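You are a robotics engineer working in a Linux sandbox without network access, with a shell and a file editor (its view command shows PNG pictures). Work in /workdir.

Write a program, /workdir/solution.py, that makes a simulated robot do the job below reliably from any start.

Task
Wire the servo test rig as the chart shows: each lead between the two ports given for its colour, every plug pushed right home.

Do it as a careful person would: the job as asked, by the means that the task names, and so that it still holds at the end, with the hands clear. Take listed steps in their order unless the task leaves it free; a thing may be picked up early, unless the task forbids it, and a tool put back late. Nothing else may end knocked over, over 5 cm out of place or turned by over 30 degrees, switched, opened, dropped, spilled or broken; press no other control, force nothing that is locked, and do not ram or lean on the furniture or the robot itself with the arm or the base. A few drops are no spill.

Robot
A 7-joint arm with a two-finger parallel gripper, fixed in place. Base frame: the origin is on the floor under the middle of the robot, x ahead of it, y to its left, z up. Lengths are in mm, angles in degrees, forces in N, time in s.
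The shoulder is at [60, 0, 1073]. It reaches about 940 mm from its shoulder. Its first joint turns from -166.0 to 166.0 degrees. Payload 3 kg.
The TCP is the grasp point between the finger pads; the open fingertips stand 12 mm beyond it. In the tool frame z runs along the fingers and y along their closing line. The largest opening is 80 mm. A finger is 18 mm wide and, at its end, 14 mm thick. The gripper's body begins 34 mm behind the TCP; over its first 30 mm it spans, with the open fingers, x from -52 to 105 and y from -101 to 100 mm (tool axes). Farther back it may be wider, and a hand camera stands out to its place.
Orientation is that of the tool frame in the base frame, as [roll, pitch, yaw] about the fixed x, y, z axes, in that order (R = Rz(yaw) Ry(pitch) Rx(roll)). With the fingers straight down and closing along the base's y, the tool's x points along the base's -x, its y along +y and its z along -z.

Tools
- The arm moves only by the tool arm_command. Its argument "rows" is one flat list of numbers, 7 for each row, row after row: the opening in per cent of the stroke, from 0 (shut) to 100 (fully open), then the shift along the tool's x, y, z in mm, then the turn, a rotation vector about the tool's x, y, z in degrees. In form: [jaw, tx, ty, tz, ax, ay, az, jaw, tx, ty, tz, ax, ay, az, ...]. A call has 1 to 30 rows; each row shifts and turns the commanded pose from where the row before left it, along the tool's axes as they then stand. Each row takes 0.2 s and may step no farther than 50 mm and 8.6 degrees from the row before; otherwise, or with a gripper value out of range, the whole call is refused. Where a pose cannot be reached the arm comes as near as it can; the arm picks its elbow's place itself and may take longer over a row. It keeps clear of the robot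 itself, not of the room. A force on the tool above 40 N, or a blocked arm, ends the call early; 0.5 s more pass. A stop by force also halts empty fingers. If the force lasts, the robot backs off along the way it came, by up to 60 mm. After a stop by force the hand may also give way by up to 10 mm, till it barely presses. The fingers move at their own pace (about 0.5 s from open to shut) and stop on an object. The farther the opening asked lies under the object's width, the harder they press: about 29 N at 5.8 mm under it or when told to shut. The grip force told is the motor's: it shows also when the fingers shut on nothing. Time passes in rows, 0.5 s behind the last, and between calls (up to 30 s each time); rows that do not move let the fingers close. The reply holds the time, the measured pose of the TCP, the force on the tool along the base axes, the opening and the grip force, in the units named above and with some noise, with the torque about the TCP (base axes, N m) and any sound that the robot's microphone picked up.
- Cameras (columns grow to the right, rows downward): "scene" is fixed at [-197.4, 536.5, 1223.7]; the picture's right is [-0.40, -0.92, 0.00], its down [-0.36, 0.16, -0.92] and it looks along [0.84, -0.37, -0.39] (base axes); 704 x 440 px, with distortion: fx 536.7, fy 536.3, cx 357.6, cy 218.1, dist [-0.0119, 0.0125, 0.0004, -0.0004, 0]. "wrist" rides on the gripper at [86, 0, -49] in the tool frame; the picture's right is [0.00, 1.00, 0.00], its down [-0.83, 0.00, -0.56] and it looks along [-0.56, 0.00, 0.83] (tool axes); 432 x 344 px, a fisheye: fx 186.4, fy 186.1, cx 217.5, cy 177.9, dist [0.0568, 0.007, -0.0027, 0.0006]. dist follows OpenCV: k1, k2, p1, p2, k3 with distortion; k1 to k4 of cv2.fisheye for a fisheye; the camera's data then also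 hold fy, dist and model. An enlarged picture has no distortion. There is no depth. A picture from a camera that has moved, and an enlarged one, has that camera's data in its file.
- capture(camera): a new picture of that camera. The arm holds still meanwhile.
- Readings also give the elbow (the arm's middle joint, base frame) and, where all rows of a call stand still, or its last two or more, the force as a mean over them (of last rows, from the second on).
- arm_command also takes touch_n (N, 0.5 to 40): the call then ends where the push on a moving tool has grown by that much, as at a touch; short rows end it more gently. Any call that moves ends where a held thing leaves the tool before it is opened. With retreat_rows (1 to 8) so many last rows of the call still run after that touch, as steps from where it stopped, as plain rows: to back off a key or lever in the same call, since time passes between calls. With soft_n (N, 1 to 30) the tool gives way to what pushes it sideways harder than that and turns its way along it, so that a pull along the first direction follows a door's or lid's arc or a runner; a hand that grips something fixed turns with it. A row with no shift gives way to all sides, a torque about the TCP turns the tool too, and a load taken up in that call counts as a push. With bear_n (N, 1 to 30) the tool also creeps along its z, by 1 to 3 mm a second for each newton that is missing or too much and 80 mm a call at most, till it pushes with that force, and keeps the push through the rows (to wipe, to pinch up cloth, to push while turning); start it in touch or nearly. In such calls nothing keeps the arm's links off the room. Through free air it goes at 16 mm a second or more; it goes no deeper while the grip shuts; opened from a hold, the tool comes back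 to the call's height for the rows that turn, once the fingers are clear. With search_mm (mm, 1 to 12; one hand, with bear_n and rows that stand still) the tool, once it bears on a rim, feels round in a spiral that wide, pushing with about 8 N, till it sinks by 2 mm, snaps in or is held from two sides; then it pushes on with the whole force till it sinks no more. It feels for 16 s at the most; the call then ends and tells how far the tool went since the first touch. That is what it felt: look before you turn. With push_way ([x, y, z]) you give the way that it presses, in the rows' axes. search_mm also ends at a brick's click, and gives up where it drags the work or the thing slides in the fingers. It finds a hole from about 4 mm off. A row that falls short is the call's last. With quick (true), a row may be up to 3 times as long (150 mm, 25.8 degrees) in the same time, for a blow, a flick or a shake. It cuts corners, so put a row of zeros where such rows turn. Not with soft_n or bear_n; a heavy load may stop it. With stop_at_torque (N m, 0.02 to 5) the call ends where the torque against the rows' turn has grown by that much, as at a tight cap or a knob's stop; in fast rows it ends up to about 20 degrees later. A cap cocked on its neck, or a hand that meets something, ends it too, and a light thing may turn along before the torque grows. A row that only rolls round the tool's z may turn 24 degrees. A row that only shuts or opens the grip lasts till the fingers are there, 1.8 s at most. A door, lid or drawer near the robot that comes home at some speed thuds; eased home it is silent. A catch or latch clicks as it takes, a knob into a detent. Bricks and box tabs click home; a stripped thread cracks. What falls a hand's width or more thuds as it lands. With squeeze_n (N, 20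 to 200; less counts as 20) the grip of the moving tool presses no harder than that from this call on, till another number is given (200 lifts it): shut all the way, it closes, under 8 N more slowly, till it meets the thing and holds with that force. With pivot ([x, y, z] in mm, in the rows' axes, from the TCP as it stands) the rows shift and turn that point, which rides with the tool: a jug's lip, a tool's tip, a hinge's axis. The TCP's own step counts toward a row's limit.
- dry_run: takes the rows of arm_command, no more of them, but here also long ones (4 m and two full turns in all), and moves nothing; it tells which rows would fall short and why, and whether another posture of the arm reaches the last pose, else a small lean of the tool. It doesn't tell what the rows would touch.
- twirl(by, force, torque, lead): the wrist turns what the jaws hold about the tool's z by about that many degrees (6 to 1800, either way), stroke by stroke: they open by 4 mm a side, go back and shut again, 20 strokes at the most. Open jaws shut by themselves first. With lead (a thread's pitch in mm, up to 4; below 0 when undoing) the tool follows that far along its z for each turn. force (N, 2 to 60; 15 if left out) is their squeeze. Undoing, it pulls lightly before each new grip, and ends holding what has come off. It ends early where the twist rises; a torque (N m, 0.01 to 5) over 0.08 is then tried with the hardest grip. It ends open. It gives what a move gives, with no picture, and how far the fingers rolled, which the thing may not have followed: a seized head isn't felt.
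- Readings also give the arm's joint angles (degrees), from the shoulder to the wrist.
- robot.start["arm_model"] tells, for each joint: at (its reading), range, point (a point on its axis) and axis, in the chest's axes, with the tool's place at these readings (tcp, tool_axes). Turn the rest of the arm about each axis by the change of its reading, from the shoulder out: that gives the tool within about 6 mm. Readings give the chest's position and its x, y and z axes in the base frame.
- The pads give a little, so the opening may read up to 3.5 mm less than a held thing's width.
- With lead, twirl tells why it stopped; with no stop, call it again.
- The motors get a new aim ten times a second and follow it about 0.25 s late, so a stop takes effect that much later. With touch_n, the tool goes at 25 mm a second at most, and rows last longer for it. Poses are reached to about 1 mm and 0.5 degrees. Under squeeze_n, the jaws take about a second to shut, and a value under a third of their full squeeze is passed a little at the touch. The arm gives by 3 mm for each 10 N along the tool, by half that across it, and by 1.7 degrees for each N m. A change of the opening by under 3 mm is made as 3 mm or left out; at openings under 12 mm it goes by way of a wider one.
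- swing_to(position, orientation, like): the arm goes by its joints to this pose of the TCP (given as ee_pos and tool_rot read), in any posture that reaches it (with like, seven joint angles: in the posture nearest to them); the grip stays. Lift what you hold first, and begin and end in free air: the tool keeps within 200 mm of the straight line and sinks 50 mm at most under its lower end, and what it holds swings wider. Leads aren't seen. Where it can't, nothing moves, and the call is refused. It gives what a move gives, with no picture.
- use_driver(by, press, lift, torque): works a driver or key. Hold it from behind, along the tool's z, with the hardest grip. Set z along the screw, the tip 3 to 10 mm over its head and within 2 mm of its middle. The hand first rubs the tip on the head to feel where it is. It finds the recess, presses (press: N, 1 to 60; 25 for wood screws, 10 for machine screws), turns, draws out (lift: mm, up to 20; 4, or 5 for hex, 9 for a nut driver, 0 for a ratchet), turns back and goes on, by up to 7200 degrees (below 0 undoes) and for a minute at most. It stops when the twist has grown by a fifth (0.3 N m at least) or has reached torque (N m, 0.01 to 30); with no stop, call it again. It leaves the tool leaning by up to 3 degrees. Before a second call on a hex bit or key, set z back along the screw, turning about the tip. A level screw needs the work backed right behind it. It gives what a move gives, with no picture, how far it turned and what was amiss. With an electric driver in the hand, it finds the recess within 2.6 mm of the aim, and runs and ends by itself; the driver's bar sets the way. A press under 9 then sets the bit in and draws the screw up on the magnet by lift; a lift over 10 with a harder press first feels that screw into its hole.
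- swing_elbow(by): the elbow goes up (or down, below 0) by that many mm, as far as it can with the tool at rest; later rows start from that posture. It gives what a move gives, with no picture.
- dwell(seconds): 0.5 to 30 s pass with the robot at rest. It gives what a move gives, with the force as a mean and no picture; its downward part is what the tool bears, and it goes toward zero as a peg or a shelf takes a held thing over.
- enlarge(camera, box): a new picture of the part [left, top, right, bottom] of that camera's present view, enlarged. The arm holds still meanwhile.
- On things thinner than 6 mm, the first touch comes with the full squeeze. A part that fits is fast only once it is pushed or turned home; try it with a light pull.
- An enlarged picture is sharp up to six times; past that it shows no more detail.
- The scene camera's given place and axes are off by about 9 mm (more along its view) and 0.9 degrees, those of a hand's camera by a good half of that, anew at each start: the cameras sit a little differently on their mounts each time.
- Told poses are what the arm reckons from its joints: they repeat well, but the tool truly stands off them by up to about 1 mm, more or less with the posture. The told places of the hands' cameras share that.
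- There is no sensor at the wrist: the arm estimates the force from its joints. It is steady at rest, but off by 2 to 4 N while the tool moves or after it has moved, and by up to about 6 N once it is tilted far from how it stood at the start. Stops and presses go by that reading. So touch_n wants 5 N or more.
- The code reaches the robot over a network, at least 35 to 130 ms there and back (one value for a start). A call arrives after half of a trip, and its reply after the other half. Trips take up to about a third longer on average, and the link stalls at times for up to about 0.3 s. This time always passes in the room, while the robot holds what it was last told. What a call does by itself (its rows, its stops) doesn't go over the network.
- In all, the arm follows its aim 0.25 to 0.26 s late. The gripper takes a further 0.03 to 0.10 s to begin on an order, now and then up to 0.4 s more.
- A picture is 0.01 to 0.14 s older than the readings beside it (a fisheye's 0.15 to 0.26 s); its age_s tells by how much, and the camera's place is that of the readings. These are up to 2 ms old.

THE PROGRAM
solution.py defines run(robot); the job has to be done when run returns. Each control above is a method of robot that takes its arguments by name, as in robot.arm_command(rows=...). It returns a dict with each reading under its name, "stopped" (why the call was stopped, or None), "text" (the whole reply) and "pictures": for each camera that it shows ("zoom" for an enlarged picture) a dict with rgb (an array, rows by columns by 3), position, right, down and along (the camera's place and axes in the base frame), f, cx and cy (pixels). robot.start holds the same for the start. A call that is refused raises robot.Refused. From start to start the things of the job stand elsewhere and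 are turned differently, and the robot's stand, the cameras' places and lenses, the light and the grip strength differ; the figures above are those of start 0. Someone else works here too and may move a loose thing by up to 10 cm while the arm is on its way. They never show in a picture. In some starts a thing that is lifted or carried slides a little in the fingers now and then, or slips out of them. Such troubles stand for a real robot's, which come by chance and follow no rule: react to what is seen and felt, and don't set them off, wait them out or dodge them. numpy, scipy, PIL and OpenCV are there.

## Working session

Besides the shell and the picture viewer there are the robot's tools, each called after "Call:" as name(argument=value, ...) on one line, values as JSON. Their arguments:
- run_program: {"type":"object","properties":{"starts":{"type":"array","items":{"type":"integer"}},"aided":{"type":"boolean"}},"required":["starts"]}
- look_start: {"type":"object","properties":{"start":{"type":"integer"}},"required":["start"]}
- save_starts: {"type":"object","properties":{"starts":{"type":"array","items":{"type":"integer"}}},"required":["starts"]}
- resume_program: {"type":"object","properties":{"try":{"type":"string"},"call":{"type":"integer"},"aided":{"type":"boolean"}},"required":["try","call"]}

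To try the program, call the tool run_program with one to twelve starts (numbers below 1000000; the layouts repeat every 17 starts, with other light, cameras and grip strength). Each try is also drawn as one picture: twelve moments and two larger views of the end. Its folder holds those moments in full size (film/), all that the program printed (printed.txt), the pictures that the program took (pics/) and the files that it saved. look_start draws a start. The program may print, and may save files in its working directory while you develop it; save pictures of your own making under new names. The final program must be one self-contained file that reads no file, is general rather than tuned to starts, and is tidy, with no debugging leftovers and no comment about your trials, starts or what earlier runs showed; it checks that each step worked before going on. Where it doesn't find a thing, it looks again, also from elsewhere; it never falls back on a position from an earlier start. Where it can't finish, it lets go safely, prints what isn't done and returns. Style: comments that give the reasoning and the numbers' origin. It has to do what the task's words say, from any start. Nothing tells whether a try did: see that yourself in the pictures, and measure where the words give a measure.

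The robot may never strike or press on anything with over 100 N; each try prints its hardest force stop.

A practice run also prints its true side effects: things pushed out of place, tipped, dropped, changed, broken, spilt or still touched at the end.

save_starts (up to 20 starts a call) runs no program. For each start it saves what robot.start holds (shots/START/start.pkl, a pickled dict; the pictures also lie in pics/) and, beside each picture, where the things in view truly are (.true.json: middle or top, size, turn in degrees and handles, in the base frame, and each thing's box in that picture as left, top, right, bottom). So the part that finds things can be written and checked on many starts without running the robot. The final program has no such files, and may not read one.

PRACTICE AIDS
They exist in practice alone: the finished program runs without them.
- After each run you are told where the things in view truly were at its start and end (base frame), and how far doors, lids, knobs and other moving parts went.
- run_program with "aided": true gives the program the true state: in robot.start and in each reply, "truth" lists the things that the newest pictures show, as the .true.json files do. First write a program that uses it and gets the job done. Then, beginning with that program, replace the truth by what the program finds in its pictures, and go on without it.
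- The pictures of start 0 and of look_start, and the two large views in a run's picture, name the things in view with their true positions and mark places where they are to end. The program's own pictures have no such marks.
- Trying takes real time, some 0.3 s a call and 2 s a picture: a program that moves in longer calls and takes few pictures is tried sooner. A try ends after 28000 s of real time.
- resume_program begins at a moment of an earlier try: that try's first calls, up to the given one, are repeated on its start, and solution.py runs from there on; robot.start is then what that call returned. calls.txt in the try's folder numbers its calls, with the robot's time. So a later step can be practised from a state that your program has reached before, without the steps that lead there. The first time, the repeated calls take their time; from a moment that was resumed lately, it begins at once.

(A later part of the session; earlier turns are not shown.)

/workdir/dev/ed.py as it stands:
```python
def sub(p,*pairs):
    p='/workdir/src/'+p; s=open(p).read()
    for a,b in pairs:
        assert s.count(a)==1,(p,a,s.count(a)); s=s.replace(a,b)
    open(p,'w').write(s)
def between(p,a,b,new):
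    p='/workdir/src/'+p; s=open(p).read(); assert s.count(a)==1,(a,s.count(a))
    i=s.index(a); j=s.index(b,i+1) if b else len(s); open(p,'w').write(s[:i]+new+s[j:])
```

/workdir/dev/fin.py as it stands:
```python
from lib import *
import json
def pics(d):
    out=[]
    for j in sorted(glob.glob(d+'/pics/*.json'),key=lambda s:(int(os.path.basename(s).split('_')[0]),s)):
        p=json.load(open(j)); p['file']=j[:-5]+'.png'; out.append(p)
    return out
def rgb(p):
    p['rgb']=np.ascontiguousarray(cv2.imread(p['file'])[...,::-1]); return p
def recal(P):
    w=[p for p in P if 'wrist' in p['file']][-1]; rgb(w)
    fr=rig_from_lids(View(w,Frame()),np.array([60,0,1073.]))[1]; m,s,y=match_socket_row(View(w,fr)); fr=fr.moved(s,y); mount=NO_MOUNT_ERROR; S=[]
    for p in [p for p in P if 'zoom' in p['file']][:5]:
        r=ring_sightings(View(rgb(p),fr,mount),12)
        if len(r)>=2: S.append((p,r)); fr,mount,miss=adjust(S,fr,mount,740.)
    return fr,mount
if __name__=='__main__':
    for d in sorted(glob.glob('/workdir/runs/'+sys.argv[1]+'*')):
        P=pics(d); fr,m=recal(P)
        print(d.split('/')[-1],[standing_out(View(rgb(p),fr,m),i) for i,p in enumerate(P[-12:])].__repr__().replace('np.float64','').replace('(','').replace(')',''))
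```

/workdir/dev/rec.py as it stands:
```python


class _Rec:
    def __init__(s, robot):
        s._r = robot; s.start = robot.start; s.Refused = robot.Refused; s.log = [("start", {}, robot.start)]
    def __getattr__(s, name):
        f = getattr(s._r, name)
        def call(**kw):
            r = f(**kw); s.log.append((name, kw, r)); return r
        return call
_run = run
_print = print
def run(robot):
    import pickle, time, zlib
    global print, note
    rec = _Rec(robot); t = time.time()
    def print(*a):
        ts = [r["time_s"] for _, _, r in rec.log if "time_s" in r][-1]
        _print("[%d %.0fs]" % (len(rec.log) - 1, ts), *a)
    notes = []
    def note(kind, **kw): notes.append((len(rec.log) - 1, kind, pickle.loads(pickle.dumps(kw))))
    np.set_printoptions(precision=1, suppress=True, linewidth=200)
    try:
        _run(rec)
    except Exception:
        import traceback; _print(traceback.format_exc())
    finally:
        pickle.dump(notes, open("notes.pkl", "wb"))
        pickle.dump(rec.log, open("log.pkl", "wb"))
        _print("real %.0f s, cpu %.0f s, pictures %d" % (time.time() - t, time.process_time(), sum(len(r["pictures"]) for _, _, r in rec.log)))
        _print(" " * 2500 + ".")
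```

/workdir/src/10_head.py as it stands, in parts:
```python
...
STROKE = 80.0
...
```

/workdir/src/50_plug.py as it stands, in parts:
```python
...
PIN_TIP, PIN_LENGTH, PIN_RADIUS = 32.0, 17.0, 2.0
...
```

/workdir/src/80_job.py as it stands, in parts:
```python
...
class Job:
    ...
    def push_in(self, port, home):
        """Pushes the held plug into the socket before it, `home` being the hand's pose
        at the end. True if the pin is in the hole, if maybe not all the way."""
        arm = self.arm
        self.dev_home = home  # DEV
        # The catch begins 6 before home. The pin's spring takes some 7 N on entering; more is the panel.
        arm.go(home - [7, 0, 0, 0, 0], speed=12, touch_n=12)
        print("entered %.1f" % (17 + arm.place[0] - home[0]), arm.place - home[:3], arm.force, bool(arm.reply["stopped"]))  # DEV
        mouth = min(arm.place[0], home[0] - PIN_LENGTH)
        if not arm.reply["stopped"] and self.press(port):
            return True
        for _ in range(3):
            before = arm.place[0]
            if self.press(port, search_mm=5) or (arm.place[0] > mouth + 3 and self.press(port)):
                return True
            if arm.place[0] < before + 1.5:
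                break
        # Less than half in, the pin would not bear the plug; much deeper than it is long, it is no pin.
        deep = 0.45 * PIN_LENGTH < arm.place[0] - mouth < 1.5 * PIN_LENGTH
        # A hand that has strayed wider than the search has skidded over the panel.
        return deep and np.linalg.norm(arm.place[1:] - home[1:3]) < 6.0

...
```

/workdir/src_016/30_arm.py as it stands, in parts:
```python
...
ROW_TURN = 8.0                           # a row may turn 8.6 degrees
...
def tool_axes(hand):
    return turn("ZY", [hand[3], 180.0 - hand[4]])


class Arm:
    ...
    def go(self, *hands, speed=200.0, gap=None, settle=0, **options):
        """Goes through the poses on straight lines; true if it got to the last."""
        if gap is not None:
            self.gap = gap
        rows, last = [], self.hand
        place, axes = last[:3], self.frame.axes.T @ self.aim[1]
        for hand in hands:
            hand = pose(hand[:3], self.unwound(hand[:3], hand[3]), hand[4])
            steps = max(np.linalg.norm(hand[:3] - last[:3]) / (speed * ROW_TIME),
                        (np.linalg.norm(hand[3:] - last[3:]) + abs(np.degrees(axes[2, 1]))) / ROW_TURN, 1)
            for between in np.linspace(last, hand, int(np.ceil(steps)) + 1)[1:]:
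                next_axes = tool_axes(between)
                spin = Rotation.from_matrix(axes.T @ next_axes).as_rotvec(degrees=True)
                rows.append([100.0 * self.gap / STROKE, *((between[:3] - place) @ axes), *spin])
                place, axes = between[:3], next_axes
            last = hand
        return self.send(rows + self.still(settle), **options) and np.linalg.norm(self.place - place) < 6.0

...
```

```bash
cd /workdir; cat src/10_head.py; cat src/70_grasp.py; cat src/60_clutter.py
```

```text
"""Wire the servo test rig as its chart shows.

The program finds the rig, calibrates the hand camera on the row of sockets and
reads the chart. Then, lead by lead:

1. It looks over the table for the lead's plugs, measures one in three close
   pictures together with the cables round it, and takes it by its square body.
2. It lifts the whole lead out of the heap, and lays it down in an open curve
   with the other plug on a free part of the table.
3. It pushes the held plug into its socket till it snaps, and looks whether it
   is home. Then it does the same with the other plug.

A plug that is missed, snagged, lost or moved is looked for afresh. At the end
of each round all twelve sockets are looked at, and what is amiss is done again.

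Nearly everything is worked out in the rig's frame: the origin is on the table
under the middle of the socket row, x points into the rig's face (so the leads
lie at x < 0), y to the left and z up. Units are mm, degrees, N and s.
"""
import itertools

import cv2
import numpy as np
from scipy import ndimage
from scipy.optimize import least_squares, linear_sum_assignment
from scipy.spatial.transform import Rotation

# The rig, as measured by triangulation. Sockets are listed from left to right.
PORT_NAMES = ("SUPPLY -", "SUPPLY +", "METER A", "METER COM", "IN +", "IN -",
              "OUT S", "OUT +", "OUT -", "SERVO -", "SERVO +", "SERVO S")
PORT_RINGS = ("black", "red", "red", "black", "red", "black",
              "yellow", "red", "black", "black", "red", "yellow")
PORT_Y = 269.0 - np.array([0, 38, 127, 165, 236, 270, 324, 358, 392, 466, 502, 538])
PORT_Z = 43.0
PORTS = np.c_[np.zeros(12), PORT_Y, np.full(12, PORT_Z)]
RING_RADIUS = 8.5
BOX_TOP = 78.0
RIG_HALF_LENGTH = 322.0
BLUE_TOP = np.array([50.0, -46.0])       # middle of the pulse box's lid, 205 x 100
YELLOW_TOP = np.array([50.0, 123.0])     # middle of the meter's lid, 100 x 100

COLOURS = ("red", "yellow", "green", "blue", "black", "white")

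# The robot, from its data sheet.
STROKE = 80.0
REACH = 940.0                            # from the shoulder
FINGERTIP = 12.0                         # fingertips beyond the TCP
SHOULDER_HEIGHT = 333.0                  # over the arm's foot, which is level with the table


class GiveUp(Exception):
    """The job cannot go on; the message says why."""


def unit(v):
    return v / np.linalg.norm(v, axis=-1, keepdims=True)


def wrap(angle):
    return (angle + 180.0) % 360.0 - 180.0


def turn(axes, angles):
    return Rotation.from_euler(axes, angles, degrees=True).as_matrix()


def direction(heading):
    return np.array([np.cos(np.radians(heading)), np.sin(np.radians(heading)), 0.0])


def bearing(v):
    return np.degrees(np.arctan2(v[1], v[0]))


def disc(diameter):
    size = int(round(diameter)) | 1
    return cv2.getStructuringElement(cv2.MORPH_ELLIPSE, (size, size))


def level_grid(xs, ys, z):
    """Points of a level plane; rows run along x and columns along y."""
    x, y = np.meshgrid(xs, ys, indexing="ij")
    return np.dstack([x, y, np.full(x.shape, float(z))])


class Frame:
    """An upright frame, given by its origin and yaw in the base frame."""

    def __init__(self, origin=(0.0, 0.0, 0.0), yaw=0.0):
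        self.origin, self.yaw, self.axes = np.array(origin, float), yaw, turn("z", yaw)

    def inward(self, points):
        return (np.asarray(points, float) - self.origin) @ self.axes

    def outward(self, points):
        return np.asarray(points, float) @ self.axes.T + self.origin

    def moved(self, shift, yaw):
        return Frame(self.outward(shift), self.yaw + yaw)


# --------------------------------------------------------- planning a grasp

FINGER_WIDTH, FINGER_THICKNESS = 18.0, 14.0
TABLE_X, TABLE_Y = (-372.0, 20.0), (-385.0, 392.0)


def hand_boxes(gap):
    """The hand as boxes in the tool's axes (lower and upper corners): the two
    fingertips, their thicker roots, the body, its plug block and the camera."""
    inner, outer = gap / 2, gap / 2 + FINGER_THICKNESS
    return np.array([[[-9, inner, -6], [9, outer, 12]], [[-9, -outer, -6], [9, -inner, 12]],
                     [[-10, inner, -34], [10, outer + 11, -6]], [[-10, -outer - 11, -34], [10, -inner, -6]],
                     [[-20, -102, -130], [20, 102, -34]], [[-52, -23, -130], [0, 23, -48]],
                     [[55, -23, -100], [105, 23, -41]]], float)


def box_clearance(points, boxes):
    """Each point's distance from the nearest box."""
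    return box_distance(points[..., None, :] - boxes.mean(1), np.ptp(boxes, axis=1) / 2).min(-1)


def plug_surface(plug):
    """Points over a plug's body, boot and stiff piece of cable."""
    body = np.array(list(itertools.product(np.linspace(-1, 1, 7), (-1, 0, 1), (-1, 1)))) * BODY
    return np.r_[body, [[-20, 0, 3.5], [-25, 0, 3]]] @ plug_axes(plug).T + plug[:3]


# The upper front edge of the rig, and the ends of its top.
RIG_EDGE = np.r_[level_grid([0], np.arange(-RIG_HALF_LENGTH, RIG_HALF_LENGTH + 1, 7), BOX_TOP)[0],
                 level_grid([0], np.arange(-RIG_HALF_LENGTH, RIG_HALF_LENGTH + 1, 7), 55)[0],
                 level_grid([0], np.arange(-RIG_HALF_LENGTH, RIG_HALF_LENGTH + 1, 7), 30)[0],
                 level_grid(np.arange(0, 101, 7), [-RIG_HALF_LENGTH, RIG_HALF_LENGTH], BOX_TOP).reshape(-1, 3)]


LEAST_TILT, MOST_TILT = -8.0, 22.0       # with which the hand clears rig and table at a socket


class Grasp:
    """One way to take a plug: `along` its axis from the body's middle, turned by
    `askew`, with the lowest corner of the fingertips `floor` over the table."""

    def __init__(self, plug, along, askew, tilt, floor):
        self.along, self.floor = along, floor
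        self.askew = askew  # DEV
        # The hand's tilt with the plug level, and the plug's slant where a socket does not allow that tilt.
        self.level_tilt = tilt - plug[4]
        self.slant = np.clip(self.level_tilt, LEAST_TILT, MOST_TILT) - self.level_tilt
        self.contact = on_axis(plug, along)
        self.hand = pose(self.contact, plug[3] + askew, tilt)
        lean, skew = np.radians(abs(tilt)), np.radians(abs(askew))
        overlap = (self.contact[2] - floor - FINGER_WIDTH / 2 * np.sin(lean)) / np.cos(lean)
        self.hand[:3] -= (FINGERTIP - overlap) * tool_axes(self.hand)[:, 2]
        self.by_body = abs(along) < BODY[0] + FINGER_WIDTH / 2
        width = 2 * (np.abs(plug_axes(plug)[:, 1:].T @ direction(plug[3] + 90)) @ BODY[1:] if self.by_body else 3.0)
        # 3.5 mm a side covers the errors of camera and arm.
        self.gap = width / np.cos(skew) + FINGER_WIDTH * np.tan(skew) + 7.0
        self.sweep = np.zeros(3)         # from how far aside the shut fingers come in
        self.back = np.zeros(3)          # how the plug is drawn out before it is lifted
        self.final = False               # whether it can be pushed home from this grasp
        self.cost = 0.0

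    def local(self, points):
        return (points - self.hand[:3]) @ tool_axes(self.hand)

    def at_socket(self, port):
        """The hand's pose with the plug home, and the middle of its pin at the socket's height."""
        drop = (PIN_TIP - PIN_LENGTH / 2 - self.along) * np.sin(np.radians(self.slant))
        return pose(on_axis(seated_plug(port), self.along) + self.hand[:3] - self.contact - [0, 0, drop], 0,
                    self.level_tilt + self.slant)


SWEEPS = [reach * direction(heading) for reach in (22, 32, 42) for heading in range(0, 360, 45)]


def nearness(distances, margin):
    """1 at no distance, falling to 0 at `margin`."""
    return max(1.0 - np.min(distances, initial=margin) / margin, 0.0)


def price_cables(grasp, cables):
    """The risk of catching a cable between the fingers. Where it pays, the shut
    fingers are to come down aside and push raised cables off the plug first."""
    def risk(points):
        flat = np.r_[grasp.local(points)[:, :2], ((points - grasp.contact) @ turn("z", grasp.hand[3]))[:, :2]]
        return (10.0 * nearness(box_distance(flat, [FINGER_WIDTH / 2, grasp.gap / 2 + CABLE_RADIUS]), 6.0)
                + 1.0 * nearness(box_distance(flat, [FINGER_WIDTH / 2, grasp.gap / 2 + FINGER_THICKNESS]), 3.0))

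    cables = cables[cables[:, 2] + CABLE_RADIUS > grasp.floor]
    raised = cables[:, 2] > grasp.contact[2] + BODY[2] - 2.0
    plain, left = risk(cables), risk(cables[~raised])
    if plain - left > 1.5:
        level = turn("z", grasp.hand[3])
        for sweep in SWEEPS:
            flat = ((cables[raised] - grasp.contact) @ level - sweep)[:, :2]
            swept = (left + 1.5 + 0.02 * np.linalg.norm(sweep) + 0.01 * abs(sweep[0])
                     + 6.0 * nearness(box_distance(flat, [FINGER_WIDTH / 2, FINGER_THICKNESS]), 6.0))
            yield swept, level @ sweep
    yield plain, np.zeros(3)


def draw_back(grasp, cables):
    """How far back the plug has to go to come out from under the cables over its front."""
    local = (cables - grasp.contact) @ turn("z", grasp.hand[3])
    front = PIN_TIP - grasp.along + 6.0
    over = local[(local[:, 0] > 0) & (np.abs(local[:, 1]) < 10) & (local[:, 2] > 0)]
    return front - over[:, 0].min(initial=front)


def plan_grasp(arm, plug, ports, seated, loose, own, foreign, tried):
    """The least risky grasp, or None. One that is not final only serves to lay the plug
    down elsewhere. `loose` holds points on other loose plugs, `own` and `foreign` points
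    on cables, and `tried` the hand poses of earlier grasps, which are not to be repeated."""
    fixed = np.concatenate([RIG_EDGE] + [plug_surface(seated_plug(p)) for p in seated])
    fixed = fixed[np.linalg.norm(fixed[:, :2] - plug[:2], axis=1) < 220]
    cables = np.r_[foreign, own[(own[:, 2] > plug[2] + 5) | ((own - plug[:3]) @ direction(plug[3]) > BOOT_END)]]
    # Heights are good to about 2 mm, so what is that low lies on the table.
    cables[cables[:, 2] < 5.5, 2] = CABLE_RADIUS
    farthest = max(ports, key=lambda port: np.linalg.norm(PORTS[port] - arm.shoulder))
    # Sockets and arm's foot each tell the table's height to a millimetre or so; the higher one is safe.
    table = np.clip(arm.shoulder[2] - SHOULDER_HEIGHT, 0.0, 1.5)
    options = []
    for along, askew, tilt, floor in itertools.product((-4, -1, 2, -7, -10, 9, 16, -17, -30, -42),
                                                       (0, 12, -12, 25, -25, 45, -45),
                                                       (0, 5, 10, 15, 20, -7, -14, -20), (2.0, 4.5)):
        grasp = Grasp(plug, along, askew, tilt, max(table + floor, on_axis(plug, along)[2] - 6.0))
        home = grasp.at_socket(farthest)
        # Held farther forward, the fingers would meet the panel before the plug is home.
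        grasp.final = -10 <= along <= 2 and abs(grasp.slant) < 5 and arm.reaches(home)
        # Costs rank the risks: 1 is a slight one, 5 a second grasp, 10 a likely failure.
        grasp.cost = (0.06 * abs(along + 4) + 0.07 * abs(askew) + 0.02 * abs(home[4] - 1) + 0.3 * (floor - 2)
                      + (0.4 * abs(grasp.slant) if grasp.final else 5.0)
                      + 5.0 * (np.abs(tried - grasp.hand) < [5, 5, 9, 9, 45]).all(1).sum())
        # Shutting askew turns the plug, for which its pin needs room.
        tip = grasp.contact + (PIN_TIP - along) * direction(grasp.hand[3])
        if (grasp.by_body or floor == 2.0) and (askew == 0 or off_rig(tip, 0.15 * abs(askew))):
            options.append(grasp)
    best = None
    for grasp in sorted(options, key=lambda g: g.cost):
        if best and grasp.cost >= best.cost:
            break
        boxes = hand_boxes(grasp.gap)

        def room(shift):
            return box_clearance(grasp.local(fixed - shift), boxes).min(initial=99)

        clear = min(room([0, 0, rise]) for rise in (0, 12, 24, 36))
        if clear < 2.5 or not (arm.reaches(grasp.hand) and arm.reaches(grasp.hand + [0, 0, 30, 0, 0])):
            continue
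        grasp.cost += 2.0 * nearness([clear], 7.0) + 12.0 * nearness(box_clearance(grasp.local(loose), boxes), 2.0)
        ways_in = sorted(price_cables(grasp, cables), key=lambda way: way[0])
        risk, grasp.sweep = next((risk, sweep) for risk, sweep in ways_in
                                 if not sweep.any() or min(room(sweep + [0, 0, rise]) for rise in (10, 25, 40)) > 2.5)
        grasp.cost += risk
        for length in np.linspace(0, draw_back(grasp, foreign), 6):
            back = -length * direction(grasp.hand[3])
            if min(room(back + [0, 0, rise]) for rise in (3, 18, 36)) < 2.5:
                break
            grasp.back = back
        if not best or grasp.cost < best.cost:
            best = grasp
    return best


# ------------------------------------------------------- planning the order

CABLE_LENGTH = 420.0


def hanging_loop(ports):
    """Where a lead will lie once it is plugged in: a U from socket to socket."""
    left, right = PORT_Y[ports]
    radius, start = (left - right) / 2, SEATED_X + BOOT_END
    straight = max(CABLE_LENGTH - np.pi * radius, 0) / 2
    angles = np.linspace(0, np.pi, 40)
    bend = np.c_[start - straight - radius * np.sin(angles), (left + right) / 2 + radius * np.cos(angles)]
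    return np.r_[[[0, left]], bend, [[0, right]]].astype(np.float32)


def plan_order(wiring, lying):
    """The order of leads in which finished ones hang least over plugs still to be taken."""
    def hindrance(ports, plug):
        depth = cv2.pointPolygonTest(hanging_loop(ports), plug[:2].tolist(), True)
        return (0.6 * (depth > 0) + 2.0 * nearness([abs(depth)], 30.0)
                + 5.0 * nearness(box_distance(plug[:2] - PORTS[ports, :2], [55, 25]), 25.0))

    def total(order):
        # Only one plug of a lead is taken from where it lies, so the easier one counts most.
        plugs = [sum((costs[first, later] for first in order[:i]), np.zeros(len(lying[later])))
                 for i, later in enumerate(order) if lying[later]]
        return sum(cost.min() + 0.3 * cost.max() for cost in plugs)

    costs = {(first, later): np.array([hindrance(wiring[first], plug) for plug in lying[later]])
             for first, later in itertools.permutations(lying, 2)}
    return min(itertools.permutations(lying), key=total)


# ---------------------------------------------------- planning a place to lie

def free_room(view, shoulder):
    """A function that tells how far points of the table are from any lead, from its
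    edge and from the part that is too near for the arm."""
    cell = 2.0
    xs, ys = np.arange(TABLE_X[0], -10, cell), np.arange(*TABLE_Y, cell)
    grid = level_grid(xs, ys, BODY[2])
    free = view.shows(grid, 3) & (np.linalg.norm((grid - shoulder)[..., :2], axis=2) > LEAST_STRETCH + 40)
    for evidence in (Evidence(view, colour) for colour in COLOURS):
        flat = cv2.GaussianBlur(view.sample(grid, evidence.image), (0, 0), 0.6)
        thin = cv2.morphologyEx(flat, cv2.MORPH_TOPHAT, disc(22 / cell)) > 1.5
        labels, _ = ndimage.label(thin, np.ones((3, 3)))
        free &= ~(thin & (np.bincount(labels.ravel())[labels] > 12))
    room = ndimage.distance_transform_edt(np.pad(free, 1))[1:-1, 1:-1] * cell
    note("room", room=room)  # DEV
    return lambda points: ndimage.map_coordinates(room, (points[:, :2] - [xs[0], ys[0]]).T / cell, order=1)


HANG_BACK = 55.0                         # a held plug's cable droops this far behind the TCP
HANG_HEIGHT = 465.0                      # of the TCP when the other plug's pin just touches the table
STAND_OFF = 40.0                         # behind home, which leaves the pin 23 from the panel
ROOM_WANTED = 55.0                       # round a plug's middle, for the fingers and for error


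def plan_layout(room, ports):
    """How to lay out a hanging lead. The free plug lands, and tips over the way the
    hand moves; the cable is paid out from it to a bend and on toward a socket, so
    that it lies in an open curve. Gives (socket, landing place, bend)."""
    length = HANG_HEIGHT - 60.0
    spots = level_grid(np.arange(-330, -90, 10), np.arange(-340, 341, 10), 0).reshape(-1, 3)
    options = []
    for (port, other, side), angle in itertools.product(((*ports, -1), (*ports[::-1], 1)), range(180, 301, 15)):
        way = direction(side * angle)
        end = np.array([SEATED_X - STAND_OFF - HANG_BACK, PORT_Y[port], 0])
        near = spots[np.linalg.norm(end - spots, axis=1) < length - 30]
        run = (length ** 2 - ((end - near) ** 2).sum(1)) / (2 * (length - (end - near) @ way))
        bends, plugs = near + run[:, None] * way, near + PIN_TIP * way
        aside = side * np.cross(unit(end - bends), plugs - bends)[:, 2]
        on_table = (bends[:, 0] > TABLE_X[0] + 15) & (bends[:, 0] < -160) & (np.abs(bends[:, 1]) < 365)
        fit = on_table & (run > 110) & (aside > 60)
        merit = (np.minimum(room(plugs), ROOM_WANTED) - 1000 * ~fit
                 - 0.05 * np.linalg.norm(plugs - [-170, PORT_Y[other], 0], axis=1) - 0.03 * (angle - 180))
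        options.append((merit.max(), port, near[merit.argmax()], bends[merit.argmax()]))
    return max(options, key=lambda option: option[0])[1:]


# ----------------------------------------------------------- seeing cables

def cable_mask(view, colour, scale):
    """Where a picture with `scale` pixels to the mm shows plastic as thin as a cable."""
    image = cv2.resize(plastic_image(view, colour).astype(np.float32), None, fx=0.5, fy=0.5,
                       interpolation=cv2.INTER_AREA)
    thin = cv2.morphologyEx(cv2.GaussianBlur(image, (0, 0), 0.7), cv2.MORPH_TOPHAT, disc(4.5 * scale))
    rgb = cv2.resize(view.rgb, thin.shape[::-1], interpolation=cv2.INTER_AREA) / view.white()
    grey = np.ptp(rgb, axis=2) < 0.25 * rgb.max(2) + 8
    mask = ((thin > (2.5 if colour == "black" else 1.3)) & (grey | (colour in HUES))).astype(np.float32)
    # The blur allows for pictures that disagree by a millimetre.
    return cv2.GaussianBlur(cv2.resize(mask, view.rgb.shape[1::-1]), (0, 0), 1.2 * scale)


def behind_plug(view, plug, points):
    """Which points lie in line with the plug, as the camera sees them."""
    local, eye = (points - plug[:3]) @ plug_axes(plug), (view.place - plug[:3]) @ plug_axes(plug)
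    rays = unit(local - eye)
    depths = np.linalg.norm(eye) + np.arange(-36, 37, 2.0)
    return plug_distance(eye + depths[:, None, None] * rays).min(0) < 2.0


def cables_near(views, middle, plugs):
    """Points on the middle lines of the cables round a place, by colour: those
    where all pictures show a cable of that colour. `plugs` holds the known
    (colour, pose) pairs, whose own plastic is left out."""
    span, heights = np.arange(-48, 48.1, 1.5), np.arange(0.3, 66, 1.5)
    grid = np.stack([level_grid(middle[0] + span, middle[1] + span, z) for z in heights])
    pixels = [np.clip(view.project(grid), -10, 1e4).astype(np.float32).reshape(-1, len(span), 2) for view in views]
    found = {}
    for colour in COLOURS:
        votes = np.array([cv2.remap(cable_mask(view, colour, view.focal[0] / np.linalg.norm(view.place - middle)),
                                    uv, None, cv2.INTER_LINEAR).reshape(grid.shape[:3])
                          for view, uv in zip(views, pixels)])
        # The lines of sight cross at a slant, so a cable is smeared up and down.
        agreed = votes.prod(0)
        crest = agreed >= 0.93 * ndimage.maximum_filter(agreed, (13, 3, 3))
        points = grid[crest & (votes.min(0) > 0.4) & (grid[..., 0] < -8)]
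        for plug_colour, plug in plugs:
            points = points[plug_distance((points - plug[:3]) @ plug_axes(plug)) > 0.8]
            if plug_colour == colour:
                points = points[sum(behind_plug(view, plug, points) for view in views) < 2]
        # A cable goes on; a few points by themselves are a chance match.
        found[colour] = points[(np.linalg.norm(points[:, None] - points, axis=2) < 9).sum(1) > 3]
    return found
```

```bash
cd /workdir; ls runs | tail -15; d=runs/030_start51006; ls $d; cat $d/printed.txt; tail -n 14 $d/calls.txt | cut -c1-600; cat dev/resume2.py; cat dev/ed.py
```

```text
029_start3102
029_start3104
029_start3118
030_start51000
030_start51001
030_start51002
030_start51003
030_start51004
030_start51005
030_start51006
030_start51007
030_start51008
030_start51009
030_start51010
030_start51011
calls.txt
film
film.png
pics
printed.txt
solution.py
800 s: a yellow plug is laid down for a better grip.
Stopped: row 1 steps farther than a row can; nothing moved
Stopped: row 1 steps farther than a row can; nothing moved
Not done: the yellow lead (OUT S to SERVO S).
354 887.0 s enlarge
355 892.1 s arm_command
356 897.5 s arm_command
357 915.4 s arm_command
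358 915.5 s enlarge
359 918.6 s arm_command
360 926.4 s arm_command
361 929.0 s arm_command
362 945.8 s arm_command
363 948.4 s arm_command
364 965.1 s arm_command
365 967.7 s arm_command
366 969.5 s arm_command
367 970.6 s arm_command
# python3 dev/resume2.py 'code' RUNDIR START : harness for resume_program on a run of the final build
import sys,base64,zlib; sys.path.insert(0,'/workdir/dev')
from fin import *
fr,m=recal(pics('/workdir/runs/'+sys.argv[2]))
st=pickle.load(open('/workdir/shots/%s/start.pkl'%sys.argv[3],'rb'))
w=dict(st['pictures']['wrist']); w['rgb']=np.zeros_like(w['rgb']); st['pictures']={'wrist':w}
blob=base64.b64encode(zlib.compress(pickle.dumps((st,fr.origin,fr.yaw,m)))).decode()
src=''.join(open(f).read() for f in sorted(glob.glob('/workdir/src/*.py')))
src+='''

def run(robot):
    import pickle,base64,zlib
    st,o,y,m=pickle.loads(zlib.decompress(base64.b64decode("%s")))
    now=robot.start
    class R: start=st
    arm=Arm(R); arm.robot=robot; arm.reply=now; arm.aim=arm.measured(); arm.frame=Frame(o,y); arm.mount=m
    arm.gap=0 if now["finger_force"]>5 else now["opening"]
    note("cal",origin=o,yaw=y,mount=m)
    robot.log[0]=("start",{},st)
    job=Job(arm); job.wiring=dict(black=[0,5],red=[1,2],white=[3,4],yellow=[6,11],blue=[7,10],green=[8,9])
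    exec(%r,dict(globals(),job=job,arm=arm))
'''%(blob,sys.argv[1])
open('/workdir/solution.py','w').write(src+open('/workdir/dev/rec.py').read())
def sub(p,*pairs):
    p='/workdir/src/'+p; s=open(p).read()
    for a,b in pairs:
        assert s.count(a)==1,(p,a,s.count(a)); s=s.replace(a,b)
    open(p,'w').write(s)
def between(p,a,b,new):
    p='/workdir/src/'+p; s=open(p).read(); assert s.count(a)==1,(a,s.count(a))
    i=s.index(a); j=s.index(b,i+1) if b else len(s); open(p,'w').write(s[:i]+new+s[j:])
```

Call:
save_starts(starts=[51006,51007])

```text
shots/51006: start.pkl, pics/000_scene.true.json, pics/000_wrist.true.json
shots/51007: start.pkl, pics/000_scene.true.json, pics/000_wrist.true.json
```

```bash
cd /workdir; cat dev/rec.py; cat dev/fin.py; ls runs/030_start51006/pics | tail -8
```

```text
class _Rec:
    def __init__(s, robot):
        s._r = robot; s.start = robot.start; s.Refused = robot.Refused; s.log = [("start", {}, robot.start)]
    def __getattr__(s, name):
        f = getattr(s._r, name)
        def call(**kw):
            r = f(**kw); s.log.append((name, kw, r)); return r
        return call
_run = run
_print = print
def run(robot):
    import pickle, time, zlib
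    global print, note
    rec = _Rec(robot); t = time.time()
    def print(*a):
        ts = [r["time_s"] for _, _, r in rec.log if "time_s" in r][-1]
        _print("[%d %.0fs]" % (len(rec.log) - 1, ts), *a)
    notes = []
    def note(kind, **kw): notes.append((len(rec.log) - 1, kind, pickle.loads(pickle.dumps(kw))))
    np.set_printoptions(precision=1, suppress=True, linewidth=200)
    try:
        _run(rec)
    except Exception:
        import traceback; _print(traceback.format_exc())
    finally:
        pickle.dump(notes, open("notes.pkl", "wb"))
        pickle.dump(rec.log, open("log.pkl", "wb"))
        _print("real %.0f s, cpu %.0f s, pictures %d" % (time.time() - t, time.process_time(), sum(len(r["pictures"]) for _, _, r in rec.log)))
        _print(" " * 2500 + ".")
from lib import *
import json
def pics(d):
    out=[]
    for j in sorted(glob.glob(d+'/pics/*.json'),key=lambda s:(int(os.path.basename(s).split('_')[0]),s)):
        p=json.load(open(j)); p['file']=j[:-5]+'.png'; out.append(p)
    return out
def rgb(p):
    p['rgb']=np.ascontiguousarray(cv2.imread(p['file'])[...,::-1]); return p
def recal(P):
    w=[p for p in P if 'wrist' in p['file']][-1]; rgb(w)
    fr=rig_from_lids(View(w,Frame()),np.array([60,0,1073.]))[1]; m,s,y=match_socket_row(View(w,fr)); fr=fr.moved(s,y); mount=NO_MOUNT_ERROR; S=[]
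    for p in [p for p in P if 'zoom' in p['file']][:5]:
        r=ring_sightings(View(rgb(p),fr,mount),12)
        if len(r)>=2: S.append((p,r)); fr,mount,miss=adjust(S,fr,mount,740.)
    return fr,mount
if __name__=='__main__':
    for d in sorted(glob.glob('/workdir/runs/'+sys.argv[1]+'*')):
        P=pics(d); fr,m=recal(P)
        print(d.split('/')[-1],[standing_out(View(rgb(p),fr,m),i) for i,p in enumerate(P[-12:])].__repr__().replace('np.float64','').replace('(','').replace(')',''))
390_zoom.json
390_zoom.png
392_zoom.json
392_zoom.png
401_zoom.json
401_zoom.png
405_zoom.json
405_zoom.png
```

```bash
cd /workdir; python3 dev/resume2.py '
print(robot.start["text"]) if False else None
print(arm.reply["text"])
print("hand",arm.hand,"roll",np.degrees(arm.axes[2,1]))
v=arm.zoom(PORTS[11] + [[10, 25, 0], [-55, -25, 0]])
job.dev_home=arm.hand
job.press(11,search_mm=5)
print(arm.reply["text"])
print("hand",arm.hand,"roll",np.degrees(arm.axes[2,1]))
job.press(11)
print(arm.reply["text"])
print("hand",arm.hand,"roll",np.degrees(arm.axes[2,1]))
job.press(11,search_mm=5)
print(arm.reply["text"])
print("hand",arm.hand,"roll",np.degrees(arm.axes[2,1]))
job.press(11)
print(arm.reply["text"])
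print("hand",arm.hand,"roll",np.degrees(arm.axes[2,1]))
v=arm.zoom(PORTS[11] + [[10, 25, 0], [-55, -25, 0]])
job.leave_socket()
print(arm.reply["text"])
print("hand",arm.hand,"roll",np.degrees(arm.axes[2,1]))
job.finish(11)
' 030_start51006 51006
```

```text
(no output)
```

Call:
resume_program(try="030_start51006", call=361)

```text
start 51006: the program ran to its end; ended at 970 s after 8 calls; force stops 0; side effects: none; picture: runs/032_start51006/film.png
truly, at the start (base frame, mm): green test lead middle [340.0, 350.0, 742.0]; green test plug middle [382.0, 476.0, 746.0], turned -28.0 degrees; green test plug middle [423.0, 455.0, 746.0], turned -28.0 degrees; red test lead middle [471.0, 297.0, 744.0]; red test plug middle [493.0, 423.0, 746.0], turned -22.0 degrees; red test plug middle [542.0, 409.0, 746.0], turned -24.0 degrees; yellow test lead middle [447.0, 298.0, 744.0]; yellow test plug middle [571.0, 360.0, 747.0], turned -78.0 degrees; yellow test plug middle [581.0, 276.0, 746.0], turned -87.0 degrees; black test lead middle [579.0, 114.0, 742.0]; black test plug middle [624.0, 235.0, 746.0], turned -33.0 degrees; black test plug middle [665.0, 214.0, 746.0], turned -32.0 degrees; white test lead middle [586.0, 43.0, 744.0]; white test plug middle [679.0, 143.0, 746.0], turned -46.0 degrees; white test plug middle [696.0, 109.0, 746.0], turned -51.0 degrees; blue test lead middle [761.0, -24.0, 742.0]
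truly, at the end (base frame, mm): green test lead middle [690.0, 135.0, 758.0]; green test plug middle [758.0, 247.0, 783.0], turned -45.0 degrees; green test plug middle [810.0, 195.0, 783.0], turned -45.0 degrees; red test lead middle [453.0, 387.0, 758.0]; red test plug middle [570.0, 434.0, 783.0], turned -45.0 degrees; red test plug middle [507.0, 497.0, 783.0], turned -45.0 degrees; yellow test lead middle [736.0, 40.0, 749.0]; yellow test plug middle [609.0, 136.0, 746.0], turned 22.0 degrees; yellow test plug middle [854.0, 139.0, 782.0], turned -40.0 degrees; black test lead middle [502.0, 354.0, 764.0]; black test plug middle [480.0, 524.0, 783.0], turned -45.0 degrees; black test plug middle [671.0, 333.0, 783.0], turned -45.0 degrees; white test lead middle [528.0, 297.0, 757.0]; white test plug middle [597.0, 408.0, 783.0], turned -45.0 degrees; white test plug middle [647.0, 357.0, 783.0], turned -45.0 degrees; blue test lead middle [701.0, 131.0, 760.0]
                                                                                                                                                                                                                                                                                                                                                                                                                                                                                                                                                                                                                                                                                                                                                                                                                                                                                                                                                                                                                                                                                                                                                                                                                                                                                                                                                                                                                                                                       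                                                                                                                                                                                                                                                                                                                                                                                                                                                                                                                                                                                                                                                                                                                                                                                                                                                                                                                                                                                                                                                                                                                           .
```

```bash
cd /workdir; cat runs/032_start51006/printed.txt | cut -c1-420 | grep -v "^chest\|^elbow\|^joint"; ls runs/032_start51006/pics
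```

```text
[0 0s] time_s: 929.0
ee_pos: [849.0, 132.8, 784.4]
tool_rot: [179.6, 8.8, -134.2]
force: [-29.6, -13.5, 6.3]
mean force: [-28.35, -12.83, 6.26]
torque: [-0.06, -0.16, 0.26]
opening: 11.0
finger_force: 41.4
[0 0s] hand [ -29.1 -268.9   45.8    0.8    8.8] roll 0.3952881415829365
[2 946s] search [2.1 3.3 2.5] [-11.1   2.   -1.4] None None
[2 946s] time_s: 945.9
ee_pos: [848.2, 136.6, 786.9]
tool_rot: [-175.9, 4.6, -139.4]
force: [-13.6, 0.4, 1.8]
mean force: [-9.24, -6.5, -1.36]
torque: [-0.29, 0.02, 0.25]
opening: 11.0
finger_force: 41.0
the tool went since the first touch: [-0.9, 3.9, 2.6]
[2 946s] hand [ -26.9 -265.7   48.3   -4.8    4.6] roll -4.08330647601237
[3 948s] bear [2.8 2.6 2.5] [-29.1  16.6   6.6] None None
[3 948s] time_s: 948.5
ee_pos: [849.1, 136.6, 786.9]
tool_rot: [-176.0, 4.3, -139.1]
force: [-33.1, -9.4, 6.7]
mean force: [-32.34, -8.89, 6.63]
torque: [-0.21, -0.01, 0.47]
opening: 11.0
finger_force: 41.1
[3 948s] hand [ -26.3 -266.3   48.3   -4.5    4.3] roll -3.9855012173372453
[4 965s] search [3.2 4.5 3.1] [-11.4   2.2  -0.5] None None
[4 965s] time_s: 965.2
ee_pos: [848.1, 138.2, 787.5]
tool_rot: [-170.3, 4.2, -140.5]
force: [-8.9, -9.7, 4.6]
mean force: [-9.64, -6.55, -0.51]
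torque: [0.02, -0.57, 0.2]
opening: 11.0
finger_force: 41.0
the tool went since the first touch: [-0.9, 1.6, 0.7]
[4 965s] hand [ -25.9 -264.5   48.9   -6.3    4.3] roll -9.627805029150428
[5 968s] bear [3.3 4.4 3.1] [-29.7   7.1  10.5] None None
[5 968s] time_s: 967.8
ee_pos: [848.2, 138.2, 787.5]
tool_rot: [-170.3, 4.0, -140.4]
force: [-26.3, -16.4, 10.5]
mean force: [-25.99, -16.03, 10.53]
torque: [0.08, -0.49, 0.38]
opening: 11.0
finger_force: 40.9
[5 968s] hand [ -25.8 -264.5   48.9   -6.1    4.1] roll -9.630214339934454
Traceback (most recent call last):
  File "solution.py", line 1604, in run
    _run(rec)
    ~~~~^^^^^
  File "solution.py", line 1580, in run
    exec('\nprint(robot.start["text"]) if False else None\nprint(arm.reply["text"])\nprint("hand",arm.hand,"roll",np.degrees(arm.axes[2,1]))\nv=arm.zoom(PORTS[11] + [[10, 25, 0], [-55, -25, 0]])\njob.dev_home=arm.hand\njob.press(11,search_mm=5)\nprint(arm.reply["text"])\nprint("hand",arm.hand,"roll",np.degrees(arm.axes[2,1]))\njob.press(11)\nprint(arm.reply["text"])\nprint("hand",arm.hand,"roll",np.degrees(arm.axes[2
    ~~~~^^^^^^^^^^^^^^^^^^^^^^^^^^^^^^^^^^^^^^^^^^^^^^^^^^^^^^^^^^^^^^^^^^^^^^^^^^^^^^^^^^^^^^^^^^^^^^^^^^^^^^^^^^^^^^^^^^^^^^^^^^^^^^^^^^^^^^^^^^^^^^^^^^^^^^^^^^^^^^^^^^^^^^^^^^^^^^^^^^^^^^^^^^^^^^^^^^^^^^^^^^^^^^^^^^^^^^^^^^^^^^^^^^^^^^^^^^^^^^^^^^^^^^^^^^^^^^^^^^^^^^^^^^^^^^^^^^^^^^^^^^^^^^^^^^^^^^^^^^^^^^^^^^^^^^^^^^^^^^^^^^^^^^^^^^^^^^^^^^^^^^^^^^^^^^^^^^^^^^^^^^^^^^^^^^^^^^^^^^^^^^^^^^^^^^^^^^^^^^^^^^^^^^^^^^^^
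  File "<string>", line 20, in <module>
  File "solution.py", line 1429, in leave_socket
    self.arm.go(self.arm.hand + [-7, 0, 16, 0, 0], self.arm.hand + [-20, 0, 40, 0, 0], speed=90)
    ~~~~~~~~~~~^^^^^^^^^^^^^^^^^^^^^^^^^^^^^^^^^^^^^^^^^^^^^^^^^^^^^^^^^^^^^^^^^^^^^^^^^^^^^^^^^
  File "solution.py", line 312, in go
    return self.send(rows + self.still(settle), **options) and np.linalg.norm(self.place - place) < 6.0
           ~~~~~~~~~^^^^^^^^^^^^^^^^^^^^^^^^^^^^^^^^^^^^^^
  File "solution.py", line 274, in send
    self.reply = self.robot.arm_command(rows=part.ravel().tolist(), **options)
                 ~~~~~~~~~~~~~~~~~~~~~~^^^^^^^^^^^^^^^^^^^^^^^^^^^^^^^^^^^^^^^
  File "solution.py", line 1589, in call
    r = f(**kw); s.log.append((name, kw, r)); return r
Refused: row 1 steps farther than a row can; nothing moved

real 42 s, cpu 1 s, pictures 3
                                                                                                                                                                                                                                                                                                                                                                                                                                    
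410_zoom.json
410_zoom.png
416_zoom.json
416_zoom.png
```

```bash
cd /workdir; python3 -c "
import cv2,numpy as np
fs=['runs/030_start51006/pics/392_zoom.png','runs/030_start51006/pics/405_zoom.png','runs/032_start51006/pics/410_zoom.png','runs/032_start51006/pics/416_zoom.png']
im=[cv2.resize(cv2.imread(f),(640,520)) for f in fs]
cv2.imwrite('v/a.png',np.vstack([np.hstack(im[:2]),np.hstack(im[2:])]))"
```

```text
(no output)
```

View /workdir/v/a.png

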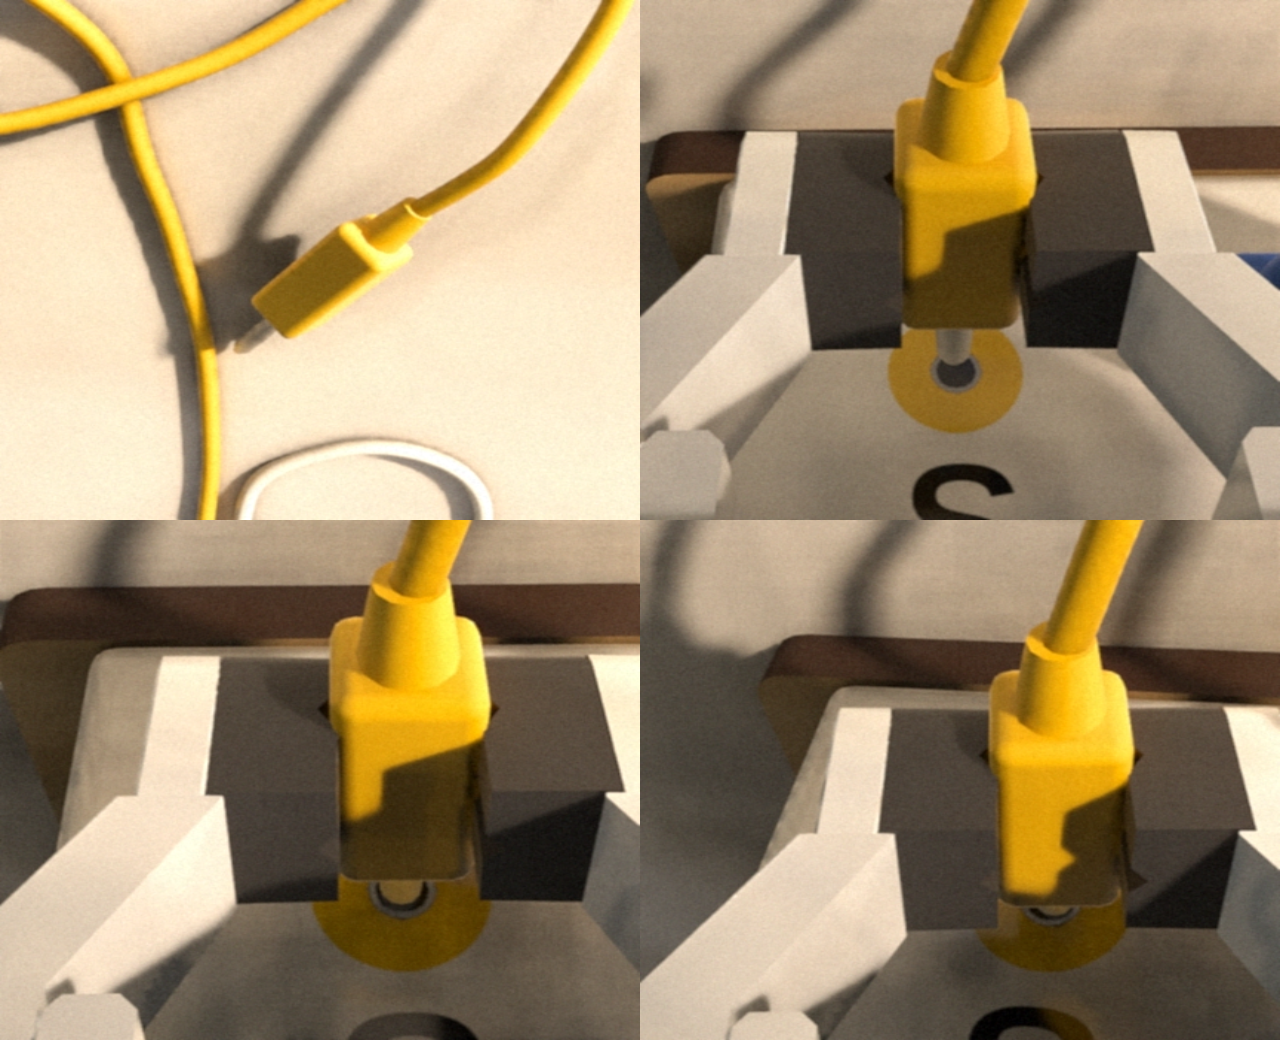

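```bash
cd /workdir; python3 - <<'E'
import sys; sys.path.insert(0,'dev')
from ed import *
sub('30_arm.py',('''                next_axes = tool_axes(between)
                spin = Rotation.from_matrix(axes.T @ next_axes).as_rotvec(degrees=True)
                rows.append([100.0 * self.gap / STROKE, *((between[:3] - place) @ axes), *spin])
                place, axes = between[:3], next_axes
''','''                # A press can leave the hand rolled by more than one row may undo.
                spin = Rotation.from_matrix(axes.T @ tool_axes(between)).as_rotvec(degrees=True)
                spin /= max(np.linalg.norm(spin) / ROW_TURN, 1)
                rows.append([100.0 * self.gap / STROKE, *((between[:3] - place) @ axes), *spin])
                place, axes = between[:3], axes @ Rotation.from_rotvec(spin, degrees=True).as_matrix()
'''))
sub('80_job.py',('''            if arm.place[0] < before + 1.5:
                break
''','''            # With the pin well in, more searching would only twist the hand round it.
            if not before + 1.5 < arm.place[0] < mouth + 0.65 * PIN_LENGTH:
                break
'''))
E
python3 dev/resume2.py '
job.dev_home=arm.hand
job.press(11,search_mm=5)
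job.press(11)
job.press(11,search_mm=5)
job.press(11)
print("hand",arm.hand,"roll",np.degrees(arm.axes[2,1]))
job.leave_socket()
print("hand",arm.hand,"roll",np.degrees(arm.axes[2,1]), arm.force, arm.reply["stopped"])
job.finish(11)
print(job.home)
' 030_start51006 51006
```

```text
(no output)
```

Call:
resume_program(try="030_start51006", call=361)

```text
start 51006: the program ran to its end; ended at 983 s after 16 calls; force stops 1, the hardest at 40 N; side effects: none; picture: runs/033_start51006/film.png
truly, at the start (base frame, mm): green test lead middle [340.0, 350.0, 742.0]; green test plug middle [382.0, 476.0, 746.0], turned -28.0 degrees; green test plug middle [423.0, 455.0, 746.0], turned -28.0 degrees; red test lead middle [471.0, 297.0, 744.0]; red test plug middle [493.0, 423.0, 746.0], turned -22.0 degrees; red test plug middle [542.0, 409.0, 746.0], turned -24.0 degrees; yellow test lead middle [447.0, 298.0, 744.0]; yellow test plug middle [571.0, 360.0, 747.0], turned -78.0 degrees; yellow test plug middle [581.0, 276.0, 746.0], turned -87.0 degrees; black test lead middle [579.0, 114.0, 742.0]; black test plug middle [624.0, 235.0, 746.0], turned -33.0 degrees; black test plug middle [665.0, 214.0, 746.0], turned -32.0 degrees; white test lead middle [586.0, 43.0, 744.0]; white test plug middle [679.0, 143.0, 746.0], turned -46.0 degrees; white test plug middle [696.0, 109.0, 746.0], turned -51.0 degrees; blue test lead middle [761.0, -24.0, 742.0]
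truly, at the end (base frame, mm): green test lead middle [690.0, 135.0, 758.0]; green test plug middle [758.0, 247.0, 783.0], turned -45.0 degrees; green test plug middle [810.0, 195.0, 783.0], turned -45.0 degrees; red test lead middle [453.0, 387.0, 758.0]; red test plug middle [570.0, 434.0, 783.0], turned -45.0 degrees; red test plug middle [507.0, 497.0, 783.0], turned -45.0 degrees; yellow test lead middle [738.0, 42.0, 750.0]; yellow test plug middle [610.0, 138.0, 746.0], turned 21.0 degrees; yellow test plug middle [861.0, 144.0, 783.0], turned 46.0 degrees; black test lead middle [502.0, 354.0, 764.0]; black test plug middle [480.0, 524.0, 783.0], turned -45.0 degrees; black test plug middle [671.0, 333.0, 783.0], turned -45.0 degrees; white test lead middle [528.0, 297.0, 757.0]; white test plug middle [597.0, 408.0, 783.0], turned -45.0 degrees; white test plug middle [647.0, 357.0, 783.0], turned -45.0 degrees; blue test lead middle [701.0, 132.0, 761.0]
                                                                                                                                                                                                                                                                                                                                                                                                                                                                                                                                                                                                                                                                                                                                                                                                                                                                                                                                                                                                                                                                                                                                                                                                                                                                                                                                                                                                                                                                        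                                                                                                                                                                                                                                                                                                                                                                                                                                                                                                                                                                                                                                                                                                                                                                                                                                                                                                                                                                                                                                                                                                                          .
```

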